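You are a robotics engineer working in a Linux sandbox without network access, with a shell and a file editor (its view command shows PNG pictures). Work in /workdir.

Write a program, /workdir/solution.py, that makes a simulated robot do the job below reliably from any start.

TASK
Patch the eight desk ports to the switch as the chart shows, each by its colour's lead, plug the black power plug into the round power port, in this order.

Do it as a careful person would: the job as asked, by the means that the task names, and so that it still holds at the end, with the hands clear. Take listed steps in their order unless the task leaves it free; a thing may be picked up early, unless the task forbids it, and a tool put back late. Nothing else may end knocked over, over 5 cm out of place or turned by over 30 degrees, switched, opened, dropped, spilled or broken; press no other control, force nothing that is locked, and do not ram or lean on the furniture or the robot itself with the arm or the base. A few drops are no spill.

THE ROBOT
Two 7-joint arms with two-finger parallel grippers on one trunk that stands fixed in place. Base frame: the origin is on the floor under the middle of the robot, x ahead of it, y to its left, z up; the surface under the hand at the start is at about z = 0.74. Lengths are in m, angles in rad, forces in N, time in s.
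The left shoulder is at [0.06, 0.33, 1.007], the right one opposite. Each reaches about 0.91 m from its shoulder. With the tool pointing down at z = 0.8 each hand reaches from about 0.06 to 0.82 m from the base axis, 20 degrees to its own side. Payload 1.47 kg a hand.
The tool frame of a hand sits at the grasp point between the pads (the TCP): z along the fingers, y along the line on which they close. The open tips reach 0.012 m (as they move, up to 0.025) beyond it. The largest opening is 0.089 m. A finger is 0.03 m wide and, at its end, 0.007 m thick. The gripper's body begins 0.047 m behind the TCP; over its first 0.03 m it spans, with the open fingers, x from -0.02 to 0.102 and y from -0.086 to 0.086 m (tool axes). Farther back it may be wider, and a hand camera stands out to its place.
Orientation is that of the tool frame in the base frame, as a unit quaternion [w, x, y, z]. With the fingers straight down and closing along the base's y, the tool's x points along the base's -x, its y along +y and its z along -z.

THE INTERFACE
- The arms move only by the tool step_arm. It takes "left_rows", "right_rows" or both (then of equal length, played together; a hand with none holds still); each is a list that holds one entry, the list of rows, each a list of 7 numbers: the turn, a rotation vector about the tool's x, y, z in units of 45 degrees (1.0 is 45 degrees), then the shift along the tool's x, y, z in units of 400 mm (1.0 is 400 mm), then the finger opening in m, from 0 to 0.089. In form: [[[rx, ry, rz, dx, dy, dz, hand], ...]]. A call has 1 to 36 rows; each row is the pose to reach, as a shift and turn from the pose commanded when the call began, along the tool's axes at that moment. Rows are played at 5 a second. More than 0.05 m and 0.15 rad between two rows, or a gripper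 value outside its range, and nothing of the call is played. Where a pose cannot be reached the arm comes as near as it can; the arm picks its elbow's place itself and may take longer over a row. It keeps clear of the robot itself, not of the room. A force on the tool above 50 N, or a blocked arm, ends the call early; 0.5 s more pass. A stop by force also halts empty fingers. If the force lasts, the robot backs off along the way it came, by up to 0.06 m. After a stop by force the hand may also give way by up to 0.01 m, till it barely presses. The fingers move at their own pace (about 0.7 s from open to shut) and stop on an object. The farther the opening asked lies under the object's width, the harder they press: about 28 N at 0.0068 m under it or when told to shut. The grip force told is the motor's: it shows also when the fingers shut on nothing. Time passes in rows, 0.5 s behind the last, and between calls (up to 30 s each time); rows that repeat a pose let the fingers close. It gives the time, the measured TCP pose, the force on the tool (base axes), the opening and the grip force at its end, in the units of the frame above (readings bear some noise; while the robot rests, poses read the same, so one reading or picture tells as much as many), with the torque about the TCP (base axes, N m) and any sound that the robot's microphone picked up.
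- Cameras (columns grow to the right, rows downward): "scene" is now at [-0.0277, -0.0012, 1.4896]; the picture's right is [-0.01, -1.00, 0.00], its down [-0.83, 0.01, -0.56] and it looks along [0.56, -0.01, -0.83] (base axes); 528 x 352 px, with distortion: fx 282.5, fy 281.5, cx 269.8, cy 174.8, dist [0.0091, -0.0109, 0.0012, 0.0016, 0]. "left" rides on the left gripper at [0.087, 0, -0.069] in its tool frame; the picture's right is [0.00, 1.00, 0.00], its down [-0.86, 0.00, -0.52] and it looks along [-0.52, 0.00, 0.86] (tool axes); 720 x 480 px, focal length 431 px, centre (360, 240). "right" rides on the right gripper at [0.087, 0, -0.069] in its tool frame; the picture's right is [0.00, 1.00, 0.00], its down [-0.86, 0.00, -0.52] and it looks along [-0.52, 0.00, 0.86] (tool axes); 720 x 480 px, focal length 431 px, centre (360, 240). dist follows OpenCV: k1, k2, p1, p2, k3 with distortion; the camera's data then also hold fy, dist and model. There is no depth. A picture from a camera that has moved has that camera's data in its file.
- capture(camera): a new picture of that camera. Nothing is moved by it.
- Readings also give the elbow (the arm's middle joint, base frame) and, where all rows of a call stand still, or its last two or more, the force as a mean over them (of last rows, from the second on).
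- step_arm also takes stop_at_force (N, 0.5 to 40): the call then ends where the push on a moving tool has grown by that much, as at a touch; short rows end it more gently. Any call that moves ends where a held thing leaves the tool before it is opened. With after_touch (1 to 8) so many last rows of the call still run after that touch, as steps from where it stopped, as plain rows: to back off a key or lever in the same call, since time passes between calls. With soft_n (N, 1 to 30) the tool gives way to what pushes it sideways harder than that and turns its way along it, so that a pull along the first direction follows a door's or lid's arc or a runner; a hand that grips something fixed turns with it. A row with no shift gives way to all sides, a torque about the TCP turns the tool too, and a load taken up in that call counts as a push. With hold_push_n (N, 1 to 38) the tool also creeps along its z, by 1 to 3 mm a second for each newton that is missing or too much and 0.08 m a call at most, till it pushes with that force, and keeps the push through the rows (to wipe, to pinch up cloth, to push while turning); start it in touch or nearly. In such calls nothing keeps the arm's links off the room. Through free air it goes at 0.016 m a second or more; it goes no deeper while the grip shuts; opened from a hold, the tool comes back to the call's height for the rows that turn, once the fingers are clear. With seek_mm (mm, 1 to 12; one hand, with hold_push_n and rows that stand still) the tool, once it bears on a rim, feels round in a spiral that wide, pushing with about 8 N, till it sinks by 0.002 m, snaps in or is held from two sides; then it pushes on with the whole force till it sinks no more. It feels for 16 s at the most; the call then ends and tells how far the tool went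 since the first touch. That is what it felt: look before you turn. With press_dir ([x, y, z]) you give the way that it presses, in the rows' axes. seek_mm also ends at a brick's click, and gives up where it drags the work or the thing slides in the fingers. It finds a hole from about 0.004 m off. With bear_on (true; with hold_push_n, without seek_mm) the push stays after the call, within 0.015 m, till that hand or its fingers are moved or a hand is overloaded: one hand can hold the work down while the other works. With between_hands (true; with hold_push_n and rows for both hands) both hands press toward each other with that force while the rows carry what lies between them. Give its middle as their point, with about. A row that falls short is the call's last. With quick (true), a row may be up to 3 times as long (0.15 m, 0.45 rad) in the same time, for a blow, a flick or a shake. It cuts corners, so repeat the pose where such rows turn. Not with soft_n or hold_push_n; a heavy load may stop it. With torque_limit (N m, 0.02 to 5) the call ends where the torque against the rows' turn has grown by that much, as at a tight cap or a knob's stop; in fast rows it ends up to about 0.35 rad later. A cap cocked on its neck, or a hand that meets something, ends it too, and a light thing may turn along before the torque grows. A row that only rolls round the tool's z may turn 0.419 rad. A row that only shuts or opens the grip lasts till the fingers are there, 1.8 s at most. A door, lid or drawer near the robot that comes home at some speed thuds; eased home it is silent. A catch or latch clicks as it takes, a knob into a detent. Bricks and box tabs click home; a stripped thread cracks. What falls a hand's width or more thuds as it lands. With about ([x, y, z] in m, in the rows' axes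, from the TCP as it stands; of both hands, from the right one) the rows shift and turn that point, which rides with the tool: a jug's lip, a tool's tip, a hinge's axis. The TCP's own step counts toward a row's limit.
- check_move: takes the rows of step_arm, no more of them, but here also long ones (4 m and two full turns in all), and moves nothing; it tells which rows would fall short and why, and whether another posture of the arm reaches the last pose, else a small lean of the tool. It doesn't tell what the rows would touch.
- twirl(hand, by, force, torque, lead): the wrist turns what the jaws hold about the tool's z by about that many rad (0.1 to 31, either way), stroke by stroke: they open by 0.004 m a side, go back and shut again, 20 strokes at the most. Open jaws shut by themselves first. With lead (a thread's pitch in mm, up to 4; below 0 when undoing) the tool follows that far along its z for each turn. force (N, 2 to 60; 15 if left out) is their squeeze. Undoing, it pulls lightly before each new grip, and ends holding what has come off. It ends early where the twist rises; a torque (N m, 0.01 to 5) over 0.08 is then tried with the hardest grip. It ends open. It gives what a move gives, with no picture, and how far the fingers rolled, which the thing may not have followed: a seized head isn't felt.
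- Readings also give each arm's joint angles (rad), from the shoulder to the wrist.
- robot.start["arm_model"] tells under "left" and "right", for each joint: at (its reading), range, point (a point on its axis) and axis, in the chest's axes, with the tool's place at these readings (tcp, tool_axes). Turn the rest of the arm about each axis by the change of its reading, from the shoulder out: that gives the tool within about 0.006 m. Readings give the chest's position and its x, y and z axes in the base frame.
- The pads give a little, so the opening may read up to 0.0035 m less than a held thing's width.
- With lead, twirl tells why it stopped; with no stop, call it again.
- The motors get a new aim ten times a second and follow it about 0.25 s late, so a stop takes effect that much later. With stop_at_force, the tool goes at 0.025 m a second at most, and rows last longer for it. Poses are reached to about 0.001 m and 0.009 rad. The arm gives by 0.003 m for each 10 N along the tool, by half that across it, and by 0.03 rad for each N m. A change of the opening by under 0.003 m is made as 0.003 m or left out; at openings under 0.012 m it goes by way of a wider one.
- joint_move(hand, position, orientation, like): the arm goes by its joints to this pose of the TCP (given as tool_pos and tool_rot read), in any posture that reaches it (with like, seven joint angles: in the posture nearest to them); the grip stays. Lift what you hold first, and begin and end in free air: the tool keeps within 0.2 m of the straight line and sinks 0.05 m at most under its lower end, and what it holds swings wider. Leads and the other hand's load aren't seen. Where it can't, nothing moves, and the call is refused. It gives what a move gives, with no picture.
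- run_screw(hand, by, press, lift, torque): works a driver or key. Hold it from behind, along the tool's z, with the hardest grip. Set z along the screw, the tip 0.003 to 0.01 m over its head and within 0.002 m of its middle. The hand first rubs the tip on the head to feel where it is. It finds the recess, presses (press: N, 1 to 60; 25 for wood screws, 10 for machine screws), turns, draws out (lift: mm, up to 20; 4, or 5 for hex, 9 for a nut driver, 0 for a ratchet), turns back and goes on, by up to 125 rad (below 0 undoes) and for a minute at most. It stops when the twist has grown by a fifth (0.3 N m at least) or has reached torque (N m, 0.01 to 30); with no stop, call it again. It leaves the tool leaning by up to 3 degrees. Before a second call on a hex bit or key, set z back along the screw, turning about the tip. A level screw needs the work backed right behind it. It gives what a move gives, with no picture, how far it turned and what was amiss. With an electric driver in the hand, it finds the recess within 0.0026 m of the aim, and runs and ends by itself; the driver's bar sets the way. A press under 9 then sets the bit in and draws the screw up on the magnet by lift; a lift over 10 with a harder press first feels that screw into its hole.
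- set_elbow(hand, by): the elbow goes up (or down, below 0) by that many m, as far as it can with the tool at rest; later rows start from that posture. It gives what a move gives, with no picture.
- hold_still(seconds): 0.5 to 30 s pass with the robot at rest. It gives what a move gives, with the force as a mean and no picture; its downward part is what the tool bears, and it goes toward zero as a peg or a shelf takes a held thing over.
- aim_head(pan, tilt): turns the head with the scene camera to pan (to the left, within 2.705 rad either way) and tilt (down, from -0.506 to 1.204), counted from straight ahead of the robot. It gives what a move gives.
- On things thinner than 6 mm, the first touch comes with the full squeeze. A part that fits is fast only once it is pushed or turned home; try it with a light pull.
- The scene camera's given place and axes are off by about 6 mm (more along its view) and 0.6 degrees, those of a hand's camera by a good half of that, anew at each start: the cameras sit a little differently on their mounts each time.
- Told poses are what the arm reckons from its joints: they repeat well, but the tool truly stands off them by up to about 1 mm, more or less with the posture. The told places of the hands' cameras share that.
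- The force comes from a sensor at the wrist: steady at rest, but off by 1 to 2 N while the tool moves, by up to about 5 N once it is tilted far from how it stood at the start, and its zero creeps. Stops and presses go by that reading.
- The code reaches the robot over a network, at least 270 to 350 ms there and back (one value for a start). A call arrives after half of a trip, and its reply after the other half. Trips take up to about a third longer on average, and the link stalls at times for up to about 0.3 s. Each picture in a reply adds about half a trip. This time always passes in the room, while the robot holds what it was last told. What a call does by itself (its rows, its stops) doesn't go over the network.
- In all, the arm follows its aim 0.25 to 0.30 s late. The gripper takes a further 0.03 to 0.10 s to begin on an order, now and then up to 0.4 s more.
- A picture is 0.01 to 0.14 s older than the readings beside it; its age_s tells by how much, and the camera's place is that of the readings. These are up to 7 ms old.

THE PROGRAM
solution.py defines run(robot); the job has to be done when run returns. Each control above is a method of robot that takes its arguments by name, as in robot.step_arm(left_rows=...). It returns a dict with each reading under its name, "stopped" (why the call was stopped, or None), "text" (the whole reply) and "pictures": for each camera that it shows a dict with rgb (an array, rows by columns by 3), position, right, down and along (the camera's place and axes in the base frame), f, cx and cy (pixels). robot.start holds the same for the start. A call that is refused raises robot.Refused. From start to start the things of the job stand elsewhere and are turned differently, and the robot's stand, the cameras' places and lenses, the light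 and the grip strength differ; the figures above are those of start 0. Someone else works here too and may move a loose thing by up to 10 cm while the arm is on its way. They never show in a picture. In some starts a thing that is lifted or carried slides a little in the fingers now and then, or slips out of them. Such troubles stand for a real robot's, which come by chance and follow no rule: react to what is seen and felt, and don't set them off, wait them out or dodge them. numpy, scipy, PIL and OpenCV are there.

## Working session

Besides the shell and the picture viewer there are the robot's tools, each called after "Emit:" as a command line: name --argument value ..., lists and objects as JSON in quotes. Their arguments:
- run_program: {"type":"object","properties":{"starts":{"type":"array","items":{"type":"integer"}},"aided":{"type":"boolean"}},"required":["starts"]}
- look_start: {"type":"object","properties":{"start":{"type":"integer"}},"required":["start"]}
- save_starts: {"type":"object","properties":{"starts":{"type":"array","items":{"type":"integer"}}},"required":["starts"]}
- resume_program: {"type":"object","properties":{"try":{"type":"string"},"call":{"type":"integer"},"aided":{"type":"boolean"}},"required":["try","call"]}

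Start 0 reads:
clock: 0.0
left_tool_pos: [0.4143, 0.2066, 1.0612]
left_tool_rot: [0.0, -0.001, 1.0, -0.001]
left_contact_force: [0.0, 0.0, 0.0]
left_torque: [0.0, 0.0, 0.0]
left_gripper_width: 0.0887
left_finger_force: 0.1
left_joint angles: [0.66, -0.368, -0.269, 2.122, -0.096, 1.375, -2.714]
left_elbow: [0.022, 0.377, 1.299]
right_tool_pos: [0.4279, -0.1761, 1.0715]
right_tool_rot: [0.002, -0.002, 1.0, 0.0]
right_contact_force: [0.0, 0.0, 0.0]
right_torque: [0.0, 0.0, 0.0]
right_gripper_width: 0.0887
right_finger_force: 0.1
right_joint angles: [1.457, -0.461, -0.845, 2.011, -0.344, 1.454, -2.436]
right_elbow: [0.088, -0.4329, 1.2851]
chest position: [-0.0001, -0.0, 1.0071]
chest axes: [[1.0, 0.0004, 0.0], [-0.0004, 1.0, 0.0], [0.0, 0.0, 1.0]]
head pan, tilt: [-0.016, 0.976]
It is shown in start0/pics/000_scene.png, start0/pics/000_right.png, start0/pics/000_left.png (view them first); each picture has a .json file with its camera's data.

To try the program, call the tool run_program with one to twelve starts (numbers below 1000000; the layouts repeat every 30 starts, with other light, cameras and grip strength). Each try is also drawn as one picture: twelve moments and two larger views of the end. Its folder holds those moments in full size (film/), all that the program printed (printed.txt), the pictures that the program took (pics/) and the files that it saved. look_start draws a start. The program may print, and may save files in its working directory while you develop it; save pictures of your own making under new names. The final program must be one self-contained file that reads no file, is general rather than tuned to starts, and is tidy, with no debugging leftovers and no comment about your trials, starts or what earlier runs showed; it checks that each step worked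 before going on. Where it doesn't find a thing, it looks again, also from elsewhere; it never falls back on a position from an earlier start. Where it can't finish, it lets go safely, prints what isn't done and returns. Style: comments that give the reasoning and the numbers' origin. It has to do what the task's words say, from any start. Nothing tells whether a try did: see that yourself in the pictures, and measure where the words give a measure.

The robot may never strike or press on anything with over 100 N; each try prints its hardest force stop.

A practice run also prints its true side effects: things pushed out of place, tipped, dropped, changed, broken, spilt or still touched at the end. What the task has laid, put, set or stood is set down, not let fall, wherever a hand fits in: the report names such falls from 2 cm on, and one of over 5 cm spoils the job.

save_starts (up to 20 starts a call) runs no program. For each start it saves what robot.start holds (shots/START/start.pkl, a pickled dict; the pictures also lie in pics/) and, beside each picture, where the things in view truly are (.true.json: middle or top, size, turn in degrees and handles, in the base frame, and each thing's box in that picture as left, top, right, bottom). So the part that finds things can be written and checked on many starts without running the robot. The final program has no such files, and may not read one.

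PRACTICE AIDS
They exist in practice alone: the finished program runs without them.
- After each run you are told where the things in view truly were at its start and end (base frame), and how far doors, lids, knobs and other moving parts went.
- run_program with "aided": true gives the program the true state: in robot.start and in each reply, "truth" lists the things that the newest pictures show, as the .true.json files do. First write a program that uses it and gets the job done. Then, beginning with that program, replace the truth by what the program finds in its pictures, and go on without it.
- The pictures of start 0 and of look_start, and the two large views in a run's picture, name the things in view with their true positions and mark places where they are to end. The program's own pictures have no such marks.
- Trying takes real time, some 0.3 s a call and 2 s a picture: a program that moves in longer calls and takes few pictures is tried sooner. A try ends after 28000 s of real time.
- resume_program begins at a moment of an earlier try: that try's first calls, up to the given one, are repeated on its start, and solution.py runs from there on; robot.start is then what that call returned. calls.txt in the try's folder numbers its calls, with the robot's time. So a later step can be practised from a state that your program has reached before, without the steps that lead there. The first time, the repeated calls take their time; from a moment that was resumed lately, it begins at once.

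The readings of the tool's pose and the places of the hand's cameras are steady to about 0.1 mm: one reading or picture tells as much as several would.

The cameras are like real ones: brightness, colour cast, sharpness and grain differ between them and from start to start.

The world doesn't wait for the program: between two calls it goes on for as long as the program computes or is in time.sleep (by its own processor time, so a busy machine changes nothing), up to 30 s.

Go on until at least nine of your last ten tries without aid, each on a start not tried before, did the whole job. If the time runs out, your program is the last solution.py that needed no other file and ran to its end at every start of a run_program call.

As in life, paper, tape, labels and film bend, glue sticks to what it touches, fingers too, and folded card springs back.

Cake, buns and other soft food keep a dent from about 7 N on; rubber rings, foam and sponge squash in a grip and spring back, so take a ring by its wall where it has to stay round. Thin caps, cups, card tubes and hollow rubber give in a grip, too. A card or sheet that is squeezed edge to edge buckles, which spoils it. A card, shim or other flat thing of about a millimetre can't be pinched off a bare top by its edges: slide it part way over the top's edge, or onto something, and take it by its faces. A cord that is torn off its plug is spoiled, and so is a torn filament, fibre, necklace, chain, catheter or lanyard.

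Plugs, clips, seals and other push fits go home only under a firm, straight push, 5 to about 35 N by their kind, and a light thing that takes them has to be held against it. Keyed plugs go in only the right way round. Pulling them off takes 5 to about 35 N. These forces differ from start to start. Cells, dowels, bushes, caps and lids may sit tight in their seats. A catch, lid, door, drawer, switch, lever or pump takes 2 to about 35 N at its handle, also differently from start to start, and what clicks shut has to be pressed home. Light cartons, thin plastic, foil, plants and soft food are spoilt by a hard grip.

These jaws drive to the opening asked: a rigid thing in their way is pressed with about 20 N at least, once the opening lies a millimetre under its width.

```bash
cd /workdir; ls -laR . | head -50; cat start0/pics/*.json; nproc; free -g; python3 -c "import cv2, scipy, numpy; print(cv2.__version__, scipy.__version__, numpy.__version__)"
```

```text
.:
total 16
drwxr-xr-x  4 agent agent 4096 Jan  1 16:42 .
drwxr-xr-x 22 root  root  4096 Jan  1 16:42 ..
drwxr-xr-x  2 agent agent 4096 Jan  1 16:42 pics
drwxr-xr-x  3 agent agent 4096 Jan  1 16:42 start0

./pics:
total 8
drwxr-xr-x 2 agent agent 4096 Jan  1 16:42 .
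drwxr-xr-x 4 agent agent 4096 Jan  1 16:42 ..

./start0:
total 12
drwxr-xr-x 3 agent agent 4096 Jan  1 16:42 .
drwxr-xr-x 4 agent agent 4096 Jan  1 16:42 ..
drwxr-xr-x 2 agent agent 4096 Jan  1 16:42 pics

./start0/pics:
total 1144
drwxr-xr-x 2 agent agent   4096 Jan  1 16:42 .
drwxr-xr-x 3 agent agent   4096 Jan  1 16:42 ..
-rw-r--r-- 1 agent agent    196 Jan  1  1970 000_left.json
-rw-r--r-- 1 agent agent 438337 Jan  1  1970 000_left.png
-rw-r--r-- 1 agent agent    191 Jan  1  1970 000_right.json
-rw-r--r-- 1 agent agent 393273 Jan  1  1970 000_right.png
-rw-r--r-- 1 agent agent    277 Jan  1  1970 000_scene.json
-rw-r--r-- 1 agent agent 309484 Jan  1  1970 000_scene.png
{"position": [0.3274, 0.2062, 1.1297], "right": [-0.0017, 1.0, -0.0005], "down": [0.8565, 0.0017, 0.5162], "along": [0.5162, 0.0003, -0.8565], "f": 430.7, "cx": 360.0, "cy": 240.0, "age_s": 0.037}{"position": [0.3406, -0.1757, 1.14], "right": [-0.0036, 1.0, 0.0], "down": [0.8552, 0.0031, 0.5184], "along": [0.5184, 0.0019, -0.8552], "f": 430.7, "cx": 360.0, "cy": 240.0, "age_s": 0.029}{"position": [-0.0277, -0.0012, 1.4896], "right": [-0.0147, -0.9999, 0.0], "down": [-0.8284, 0.0122, -0.56], "along": [0.5599, -0.0082, -0.8285], "f": 282.5, "cx": 269.8, "cy": 174.8, "fy": 281.5, "dist": [0.0091, -0.0109, 0.0012, 0.0016, 0], "model": "radial", "age_s": 0.044}2
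               total        used        free      shared  buff/cache   available
Mem:               3           0           3           0           0           3
Swap:              0           0           0
4.12.0 1.16.1 2.3.5
```

View /workdir/start0/pics/000_scene.png

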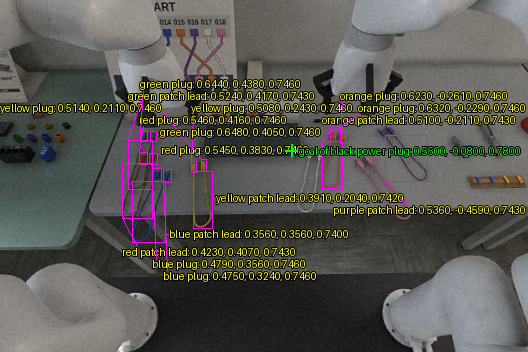

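View /workdir/start0/pics/000_right.png

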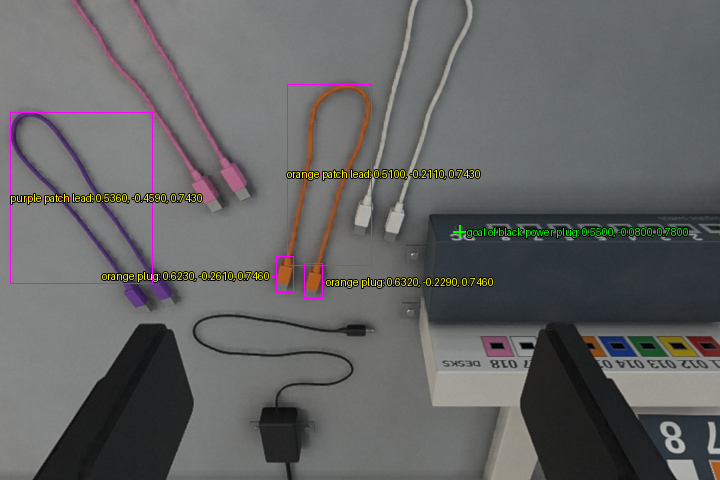

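View /workdir/start0/pics/000_left.png

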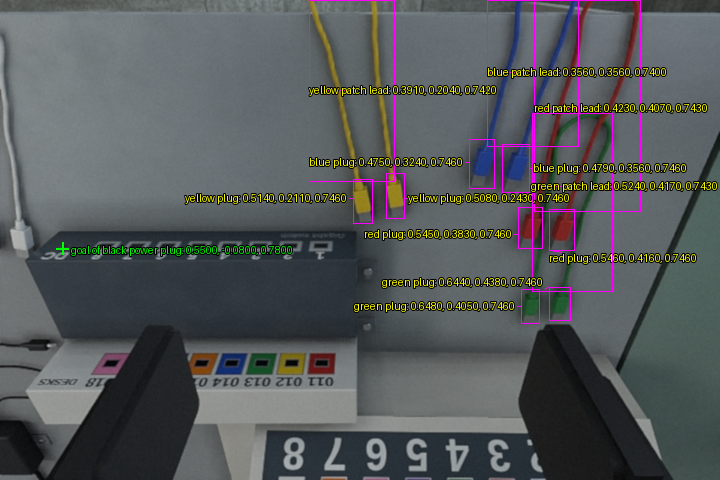

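Emit:
save_starts --starts '[0,1,2,3,4,5,6,7,8,9,10,11,12,13,14,15,16,17,18,19]'

```text
shots/0: start.pkl, pics/000_scene.true.json, pics/000_right.true.json, pics/000_left.true.json
shots/1: start.pkl, pics/000_scene.true.json, pics/000_right.true.json, pics/000_left.true.json
shots/2: start.pkl, pics/000_scene.true.json, pics/000_right.true.json, pics/000_left.true.json
shots/3: start.pkl, pics/000_scene.true.json, pics/000_right.true.json, pics/000_left.true.json
shots/4: start.pkl, pics/000_scene.true.json, pics/000_right.true.json, pics/000_left.true.json
shots/5: start.pkl, pics/000_scene.true.json, pics/000_right.true.json, pics/000_left.true.json
shots/6: start.pkl, pics/000_scene.true.json, pics/000_right.true.json, pics/000_left.true.json
shots/7: start.pkl, pics/000_scene.true.json, pics/000_right.true.json, pics/000_left.true.json
shots/8: start.pkl, pics/000_scene.true.json, pics/000_right.true.json, pics/000_left.true.json
shots/9: start.pkl, pics/000_scene.true.json, pics/000_right.true.json, pics/000_left.true.json
shots/10: start.pkl, pics/000_scene.true.json, pics/000_right.true.json, pics/000_left.true.json
shots/11: start.pkl, pics/000_scene.true.json, pics/000_right.true.json, pics/000_left.true.json
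shots/12: start.pkl, pics/000_scene.true.json, pics/000_right.true.json, pics/000_left.true.json
shots/13: start.pkl, pics/000_scene.true.json, pics/000_right.true.json, pics/000_left.true.json
shots/14: start.pkl, pics/000_scene.true.json, pics/000_right.true.json, pics/000_left.true.json
shots/15: start.pkl, pics/000_scene.true.json, pics/000_right.true.json, pics/000_left.true.json
shots/16: start.pkl, pics/000_scene.true.json, pics/000_right.true.json, pics/000_left.true.json
shots/17: start.pkl, pics/000_scene.true.json, pics/000_right.true.json, pics/000_left.true.json
shots/18: start.pkl, pics/000_scene.true.json, pics/000_right.true.json, pics/000_left.true.json
shots/19: start.pkl, pics/000_scene.true.json, pics/000_right.true.json, pics/000_left.true.json
```

Emit:
look_start --start 1

```text
clock: 0.0
left_tool_pos: [0.3597, 0.1566, 1.1017]
left_tool_rot: [0.0, -0.002, 1.0, 0.0]
left_contact_force: [0.0, 0.0, 0.0]
left_torque: [0.0, 0.0, 0.0]
left_gripper_width: 0.0889
left_finger_force: 0.0
left_joint angles: [1.066, -0.487, -0.401, 2.072, -0.185, 1.524, -2.423]
left_elbow: [0.032, 0.4231, 1.2891]
right_tool_pos: [0.3625, -0.1463, 1.0914]
right_tool_rot: [0.001, -0.004, 1.0, 0.0]
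right_contact_force: [0.0, 0.0, 0.0]
right_torque: [0.0, 0.0, 0.0]
right_gripper_width: 0.0889
right_finger_force: 0.1
right_joint angles: [1.026, -0.456, -0.368, 2.087, -0.159, 1.484, -2.443]
right_elbow: [0.0319, -0.4119, 1.292]
chest position: [-0.0, 0.0, 1.0069]
chest axes: [[1.0, 0.0004, 0.0], [-0.0004, 1.0, 0.0], [0.0, 0.0, 1.0]]
head pan, tilt: [0.113, 0.935]
pictures: runs/002_start1/pics/000_scene.png, runs/002_start1/pics/000_right.png, runs/002_start1/pics/000_left.png
```

Emit:
save_starts --starts '[20,21,22,23,24,25,26,27,28,29]'

```text
shots/20: start.pkl, pics/000_scene.true.json, pics/000_right.true.json, pics/000_left.true.json
shots/21: start.pkl, pics/000_scene.true.json, pics/000_right.true.json, pics/000_left.true.json
shots/22: start.pkl, pics/000_scene.true.json, pics/000_right.true.json, pics/000_left.true.json
shots/23: start.pkl, pics/000_scene.true.json, pics/000_right.true.json, pics/000_left.true.json
shots/24: start.pkl, pics/000_scene.true.json, pics/000_right.true.json, pics/000_left.true.json
shots/25: start.pkl, pics/000_scene.true.json, pics/000_right.true.json, pics/000_left.true.json
shots/26: start.pkl, pics/000_scene.true.json, pics/000_right.true.json, pics/000_left.true.json
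shots/27: start.pkl, pics/000_scene.true.json, pics/000_right.true.json, pics/000_left.true.json
shots/28: start.pkl, pics/000_scene.true.json, pics/000_right.true.json, pics/000_left.true.json
shots/29: start.pkl, pics/000_scene.true.json, pics/000_right.true.json, pics/000_left.true.json
```

```bash
cd /workdir; ls -R shots/0; python3 -c "
import pickle, json
s=pickle.load(open('shots/0/start.pkl','rb'))
for k,v in s.items():
    if k=='pictures':
        for c,p in v.items(): print(c,{a:(b.shape if hasattr(b,'shape') else b) for a,b in p.items()})
    else: print(k,repr(v))
"; for c in scene left right; do echo; echo $c; cat shots/0/pics/000_$c.true.json; done
```

```text
shots/0:
pics
start.pkl

shots/0/pics:
000_left.json
000_left.png
000_left.true.json
000_right.json
000_right.png
000_right.true.json
000_scene.json
000_scene.png
000_scene.true.json
stopped None
text 'clock: 0.0\nleft_tool_pos: [0.4143, 0.2066, 1.0612]\nleft_tool_rot: [0.0, -0.001, 1.0, -0.001]\nleft_contact_force: [0.0, 0.0, 0.0]\nleft_torque: [0.0, 0.0, 0.0]\nleft_gripper_width: 0.0887\nleft_finger_force: 0.1\nleft_joint angles: [0.66, -0.368, -0.269, 2.122, -0.096, 1.375, -2.714]\nleft_elbow: [0.022, 0.377, 1.299]\nright_tool_pos: [0.4279, -0.1761, 1.0715]\nright_tool_rot: [0.002, -0.002, 1.0, 0.0]\nright_contact_force: [0.0, 0.0, 0.0]\nright_torque: [0.0, 0.0, 0.0]\nright_gripper_width: 0.0887\nright_finger_force: 0.1\nright_joint angles: [1.457, -0.461, -0.845, 2.011, -0.344, 1.454, -2.436]\nright_elbow: [0.088, -0.4329, 1.2851]\nchest position: [-0.0001, -0.0, 1.0071]\nchest axes: [[1.0, 0.0004, 0.0], [-0.0004, 1.0, 0.0], [0.0, 0.0, 1.0]]\nhead pan, tilt: [-0.016, 0.976]'
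clock 0.0
left_tool_pos [0.4143, 0.2066, 1.0612]
left_tool_rot [0.0, -0.001, 1.0, -0.001]
left_contact_force [0.0, 0.0, 0.0]
left_torque [0.0, 0.0, 0.0]
left_gripper_width 0.0887
left_finger_force 0.1
left_joint angles [0.66, -0.368, -0.269, 2.122, -0.096, 1.375, -2.714]
left_elbow [0.022, 0.377, 1.299]
right_tool_pos [0.4279, -0.1761, 1.0715]
right_tool_rot [0.002, -0.002, 1.0, 0.0]
right_contact_force [0.0, 0.0, 0.0]
right_torque [0.0, 0.0, 0.0]
right_gripper_width 0.0887
right_finger_force 0.1
right_joint angles [1.457, -0.461, -0.845, 2.011, -0.344, 1.454, -2.436]
right_elbow [0.088, -0.4329, 1.2851]
chest position [-0.0001, -0.0, 1.0071]
chest axes [[1.0, 0.0004, 0.0], [-0.0004, 1.0, 0.0], [0.0, 0.0, 1.0]]
head pan, tilt [-0.016, 0.976]
scene {'position': (3,), 'right': (3,), 'down': (3,), 'along': (3,), 'f': 282.5, 'cx': 269.8, 'cy': 174.8, 'fy': 281.5, 'dist': (5,), 'model': 'radial', 'age_s': 0.044, 'rgb': (352, 528, 3)}
right {'position': (3,), 'right': (3,), 'down': (3,), 'along': (3,), 'f': 430.7, 'cx': 360.0, 'cy': 240.0, 'age_s': 0.029, 'rgb': (480, 720, 3)}
left {'position': (3,), 'right': (3,), 'down': (3,), 'along': (3,), 'f': 430.7, 'cx': 360.0, 'cy': 240.0, 'age_s': 0.037, 'rgb': (480, 720, 3)}
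arm_model {'left': {'at': [0.65973, -0.36844, -0.26861, 2.12284, -0.09687, 1.3748, -2.71364], 'range': [[-3.05433, 3.05433], [-2.02458, 2.05949], [-3.05433, 3.05433], [-0.05236, 3.15905], [-3.05433, 3.05433], [-1.65806, 3.10669], [-3.05433, 3.05433]], 'point': [[0.06, 0.33, 0.0], [0.06, 0.33, 0.0], [-0.0234, 0.3947, 0.2733], [0.0225, 0.3767, 0.2916], [0.345, 0.2381, 0.3009], [0.345, 0.2381, 0.3009], [0.4142, 0.2065, 0.204]], 'axis': [[0.0, 0.0, -1.0], [0.6129, 0.7902, 0.0], [0.2845, -0.2207, -0.9329], [0.3953, 0.9136, -0.0955], [-0.8928, 0.4066, 0.1937], [0.4143, 0.9101, -0.0007], [-0.0007, 0.0011, 1.0]], 'slides': [False, False, False, False, False, False, False], 'tcp': [0.4143, 0.2064, 0.0542], 'tool_axes': [[-1.0, -0.0008, -0.0007], [-0.0008, 1.0, -0.0011], [0.0007, -0.0011, -1.0]]}, 'right': {'at': [1.45683, -0.46059, -0.84422, 2.01132, -0.34331, 1.45351, -2.43596], 'range': [[-3.05433, 3.05433], [-2.02458, 2.05949], [-3.05433, 3.05433], [-0.05236, 3.15905], [-3.05433, 3.05433], [-1.65806, 3.10669], [-3.05433, 3.05433]], 'point': [[0.06, -0.33, 0.0], [0.06, -0.33, 0.0], [0.0452, -0.4594, 0.2625], [0.0877, -0.4328, 0.278], [0.3693, -0.2257, 0.3112], [0.3693, -0.2257, 0.3112], [0.4273, -0.1763, 0.2143]], 'axis': [[0.0, 0.0, 1.0], [-0.9935, 0.1137, 0.0], [-0.0505, -0.4417, 0.8958], [-0.5839, 0.7407, 0.3323], [0.7544, 0.6463, -0.1149], [-0.6508, 0.7593, -0.0022], [0.003, -0.0003, -1.0]], 'slides': [False, False, False, False, False, False, False], 'tcp': [0.4278, -0.1763, 0.0645], 'tool_axes': [[-1.0, -0.003, -0.003], [-0.003, 1.0, -0.0003], [0.003, -0.0003, -1.0]]}}

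scene
{"time_s": 0.0, "things": [{"name": "red patch lead", "centre": [0.423, 0.407, 0.743], "corners": [[0.336, 0.394, 0.742], [0.524, 0.385, 0.746], [0.525, 0.417, 0.746], [0.338, 0.425, 0.741]], "top_z": 0.746, "box": [122, 163, 152, 218]}, {"name": "red plug", "centre": [0.546, 0.416, 0.746], "size": [0.014, 0.012, 0.046], "yaw": -93.0, "tilt": 90, "foot_top_z": [0.74, 0.752], "box": [139, 152, 147, 164]}, {"name": "red plug", "centre": [0.545, 0.383, 0.746], "size": [0.014, 0.012, 0.046], "yaw": -94.0, "tilt": 90, "foot_top_z": [0.74, 0.752], "box": [149, 153, 157, 164]}, {"name": "yellow patch lead", "centre": [0.391, 0.204, 0.742], "corners": [[0.304, 0.206, 0.74], [0.316, 0.172, 0.741], [0.493, 0.207, 0.746], [0.487, 0.239, 0.746]], "top_z": 0.746, "box": [193, 171, 212, 228]}, {"name": "yellow plug", "centre": [0.508, 0.243, 0.746], "size": [0.014, 0.012, 0.046], "yaw": -79.0, "tilt": 90, "foot_top_z": [0.74, 0.752], "box": [191, 161, 196, 172]}, {"name": "yellow plug", "centre": [0.514, 0.211, 0.746], "size": [0.014, 0.012, 0.046], "yaw": -79.0, "tilt": 90, "foot_top_z": [0.74, 0.752], "box": [201, 159, 206, 171]}, {"name": "green patch lead", "centre": [0.524, 0.417, 0.743], "corners": [[0.437, 0.431, 0.742], [0.44, 0.396, 0.742], [0.627, 0.404, 0.746], [0.623, 0.437, 0.746]], "top_z": 0.746, "box": [128, 140, 152, 189]}, {"name": "green plug", "centre": [0.644, 0.438, 0.746], "size": [0.014, 0.012, 0.046], "yaw": -89.0, "tilt": 90, "foot_top_z": [0.74, 0.752], "box": [140, 131, 147, 141]}, {"name": "green plug", "centre": [0.648, 0.405, 0.746], "size": [0.014, 0.012, 0.046], "yaw": -88.0, "tilt": 90, "foot_top_z": [0.74, 0.752], "box": [150, 131, 156, 141]}, {"name": "blue patch lead", "centre": [0.356, 0.356, 0.74], "corners": [[0.271, 0.349, 0.73], [0.454,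 0.326, 0.746], [0.458, 0.359, 0.746], [0.274, 0.384, 0.73]], "top_z": 0.746, "box": [132, 181, 165, 242]}, {"name": "blue plug", "centre": [0.479, 0.356, 0.746], "size": [0.014, 0.012, 0.046], "yaw": -97.0, "tilt": 90, "foot_top_z": [0.74, 0.752], "box": [152, 168, 161, 181]}, {"name": "blue plug", "centre": [0.475, 0.324, 0.746], "size": [0.014, 0.012, 0.046], "yaw": -97.0, "tilt": 90, "foot_top_z": [0.74, 0.752], "box": [163, 169, 171, 182]}, {"name": "orange patch lead", "centre": [0.51, -0.211, 0.743], "corners": [[0.429, -0.206, 0.742], [0.603, -0.255, 0.746], [0.612, -0.223, 0.746], [0.433, -0.171, 0.742]], "top_z": 0.746, "box": [322, 141, 342, 188]}, {"name": "orange plug", "centre": [0.632, -0.229, 0.746], "size": [0.014, 0.012, 0.046], "yaw": -106.0, "tilt": 90, "foot_top_z": [0.74, 0.752], "box": [330, 130, 335, 141]}, {"name": "orange plug", "centre": [0.623, -0.261, 0.746], "size": [0.014, 0.012, 0.046], "yaw": -106.0, "tilt": 90, "foot_top_z": [0.74, 0.752], "box": [340, 132, 345, 143]}, {"name": "purple patch lead", "centre": [0.536, -0.459, 0.743], "corners": [[0.449, -0.47, 0.742], [0.466, -0.502, 0.742], [0.637, -0.441, 0.746], [0.626, -0.41, 0.746]], "top_z": 0.746, "box": [385, 135, 427, 181]}]}
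left
{"time_s": 0.0, "things": [{"name": "red patch lead", "centre": [0.423, 0.407, 0.743], "corners": [[0.336, 0.394, 0.742], [0.524, 0.385, 0.746], [0.525, 0.417, 0.746], [0.338, 0.425, 0.741]], "top_z": 0.746, "box": [534, 0, 640, 211]}, {"name": "red plug", "centre": [0.546, 0.416, 0.746], "size": [0.014, 0.012, 0.046], "yaw": -93.0, "tilt": 90, "foot_top_z": [0.74, 0.752], "box": [549, 209, 574, 250]}, {"name": "red plug", "centre": [0.545, 0.383, 0.746], "size": [0.014, 0.012, 0.046], "yaw": -94.0, "tilt": 90, "foot_top_z": [0.74, 0.752], "box": [518, 207, 542, 248]}, {"name": "yellow patch lead", "centre": [0.391, 0.204, 0.742], "corners": [[0.304, 0.206, 0.74], [0.316, 0.172, 0.741], [0.493, 0.207, 0.746], [0.487, 0.239, 0.746]], "top_z": 0.746, "box": [309, 0, 394, 181]}, {"name": "yellow plug", "centre": [0.508, 0.243, 0.746], "size": [0.014, 0.012, 0.046], "yaw": -79.0, "tilt": 90, "foot_top_z": [0.74, 0.752], "box": [386, 173, 404, 218]}, {"name": "yellow plug", "centre": [0.514, 0.211, 0.746], "size": [0.014, 0.012, 0.046], "yaw": -79.0, "tilt": 90, "foot_top_z": [0.74, 0.752], "box": [353, 179, 372, 223]}, {"name": "green patch lead", "centre": [0.524, 0.417, 0.743], "corners": [[0.437, 0.431, 0.742], [0.44, 0.396, 0.742], [0.627, 0.404, 0.746], [0.623, 0.437, 0.746]], "top_z": 0.746, "box": [532, 113, 612, 291]}, {"name": "green plug", "centre": [0.644, 0.438, 0.746], "size": [0.014, 0.012, 0.046], "yaw": -89.0, "tilt": 90, "foot_top_z": [0.74, 0.752], "box": [549, 287, 570, 320]}, {"name": "green plug", "centre": [0.648, 0.405, 0.746], "size": [0.014, 0.012, 0.046], "yaw": -88.0, "tilt": 90, "foot_top_z": [0.74, 0.752], "box": [521, 289, 539, 323]}, {"name": "blue patch lead", "centre": [0.356, 0.356, 0.74], "corners": [[0.271, 0.349, 0.73], [0.454, 0.326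, 0.746], [0.458, 0.359, 0.746], [0.274, 0.384, 0.73]], "top_z": 0.746, "box": [487, 0, 578, 146]}, {"name": "blue plug", "centre": [0.479, 0.356, 0.746], "size": [0.014, 0.012, 0.046], "yaw": -97.0, "tilt": 90, "foot_top_z": [0.74, 0.752], "box": [502, 144, 529, 192]}, {"name": "blue plug", "centre": [0.475, 0.324, 0.746], "size": [0.014, 0.012, 0.046], "yaw": -97.0, "tilt": 90, "foot_top_z": [0.74, 0.752], "box": [469, 139, 494, 188]}, {"name": "orange patch lead", "centre": [0.51, -0.211, 0.743], "corners": [[0.429, -0.206, 0.742], [0.603, -0.255, 0.746], [0.612, -0.223, 0.746], [0.433, -0.171, 0.742]], "top_z": 0.746}, {"name": "orange plug", "centre": [0.632, -0.229, 0.746], "size": [0.014, 0.012, 0.046], "yaw": -106.0, "tilt": 90, "foot_top_z": [0.74, 0.752]}, {"name": "orange plug", "centre": [0.623, -0.261, 0.746], "size": [0.014, 0.012, 0.046], "yaw": -106.0, "tilt": 90, "foot_top_z": [0.74, 0.752]}, {"name": "purple patch lead", "centre": [0.536, -0.459, 0.743], "corners": [[0.449, -0.47, 0.742], [0.466, -0.502, 0.742], [0.637, -0.441, 0.746], [0.626, -0.41, 0.746]], "top_z": 0.746}]}
right
{"time_s": 0.0, "things": [{"name": "red patch lead", "centre": [0.423, 0.407, 0.743], "corners": [[0.336, 0.394, 0.742], [0.524, 0.385, 0.746], [0.525, 0.417, 0.746], [0.338, 0.425, 0.741]], "top_z": 0.746}, {"name": "red plug", "centre": [0.546, 0.416, 0.746], "size": [0.014, 0.012, 0.046], "yaw": -93.0, "tilt": 90, "foot_top_z": [0.74, 0.752]}, {"name": "red plug", "centre": [0.545, 0.383, 0.746], "size": [0.014, 0.012, 0.046], "yaw": -94.0, "tilt": 90, "foot_top_z": [0.74, 0.752]}, {"name": "yellow patch lead", "centre": [0.391, 0.204, 0.742], "corners": [[0.304, 0.206, 0.74], [0.316, 0.172, 0.741], [0.493, 0.207, 0.746], [0.487, 0.239, 0.746]], "top_z": 0.746}, {"name":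 "yellow plug", "centre": [0.508, 0.243, 0.746], "size": [0.014, 0.012, 0.046], "yaw": -79.0, "tilt": 90, "foot_top_z": [0.74, 0.752]}, {"name": "yellow plug", "centre": [0.514, 0.211, 0.746], "size": [0.014, 0.012, 0.046], "yaw": -79.0, "tilt": 90, "foot_top_z": [0.74, 0.752]}, {"name": "green patch lead", "centre": [0.524, 0.417, 0.743], "corners": [[0.437, 0.431, 0.742], [0.44, 0.396, 0.742], [0.627, 0.404, 0.746], [0.623, 0.437, 0.746]], "top_z": 0.746}, {"name": "green plug", "centre": [0.644, 0.438, 0.746], "size": [0.014, 0.012, 0.046], "yaw": -89.0, "tilt": 90, "foot_top_z": [0.74, 0.752]}, {"name": "green plug", "centre": [0.648, 0.405, 0.746], "size": [0.014, 0.012, 0.046], "yaw": -88.0, "tilt": 90, "foot_top_z": [0.74, 0.752]}, {"name": "blue patch lead", "centre": [0.356, 0.356, 0.74], "corners": [[0.271, 0.349, 0.73], [0.454, 0.326, 0.746], [0.458, 0.359, 0.746], [0.274, 0.384, 0.73]], "top_z": 0.746}, {"name": "blue plug", "centre": [0.479, 0.356, 0.746], "size": [0.014, 0.012, 0.046], "yaw": -97.0, "tilt": 90, "foot_top_z": [0.74, 0.752]}, {"name": "blue plug", "centre": [0.475, 0.324, 0.746], "size": [0.014, 0.012, 0.046], "yaw": -97.0, "tilt": 90, "foot_top_z": [0.74, 0.752]}, {"name": "orange patch lead", "centre": [0.51, -0.211, 0.743], "corners": [[0.429, -0.206, 0.742], [0.603, -0.255, 0.746], [0.612, -0.223, 0.746], [0.433, -0.171, 0.742]], "top_z": 0.746, "box": [287, 84, 371, 265]}, {"name": "orange plug", "centre": [0.632, -0.229, 0.746], "size": [0.014, 0.012, 0.046], "yaw": -106.0, "tilt": 90, "foot_top_z": [0.74, 0.752], "box": [304, 263, 322, 298]}, {"name": "orange plug", "centre": [0.623, -0.261, 0.746], "size": [0.014, 0.012, 0.046], "yaw": -106.0, "tilt": 90, "foot_top_z": [0.74, 0.752], "box": [276, 256, 293, 292]}, {"name": "purple patch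 lead", "centre": [0.536, -0.459, 0.743], "corners": [[0.449, -0.47, 0.742], [0.466, -0.502, 0.742], [0.637, -0.441, 0.746], [0.626, -0.41, 0.746]], "top_z": 0.746, "box": [10, 112, 152, 283]}]}
```

```bash
cd /workdir; mkdir -p v; cat > mont.py <<'E'
import cv2, numpy as np, sys
def mont(files, cols, out, scale=1):
    ims=[cv2.imread(f) if isinstance(f,str) else f for f in files]
    ims=[cv2.resize(i,None,fx=scale,fy=scale,interpolation=cv2.INTER_CUBIC if scale>1 else cv2.INTER_AREA) for i in ims]
    h=max(i.shape[0] for i in ims); w=max(i.shape[1] for i in ims)
    rows=(len(ims)+cols-1)//cols
    M=np.zeros((rows*h,cols*w,3),np.uint8)
    for k,i in enumerate(ims):
        M[k//cols*h:k//cols*h+i.shape[0],k%cols*w:k%cols*w+i.shape[1]]=i
    cv2.imwrite(out,M)
if __name__=='__main__':
    mont(sys.argv[4:],int(sys.argv[2]),sys.argv[1],float(sys.argv[3]))
E
python3 mont.py v/a.png 1 2.5 shots/0/pics/000_scene.png
python3 mont.py v/b.png 3 1 shots/{1,2,3,4,5,6,7,8,9}/pics/000_scene.png
python3 mont.py v/c.png 2 1 shots/{1,2,3}/pics/000_{right,left}.png
```

```text
(no output)
```

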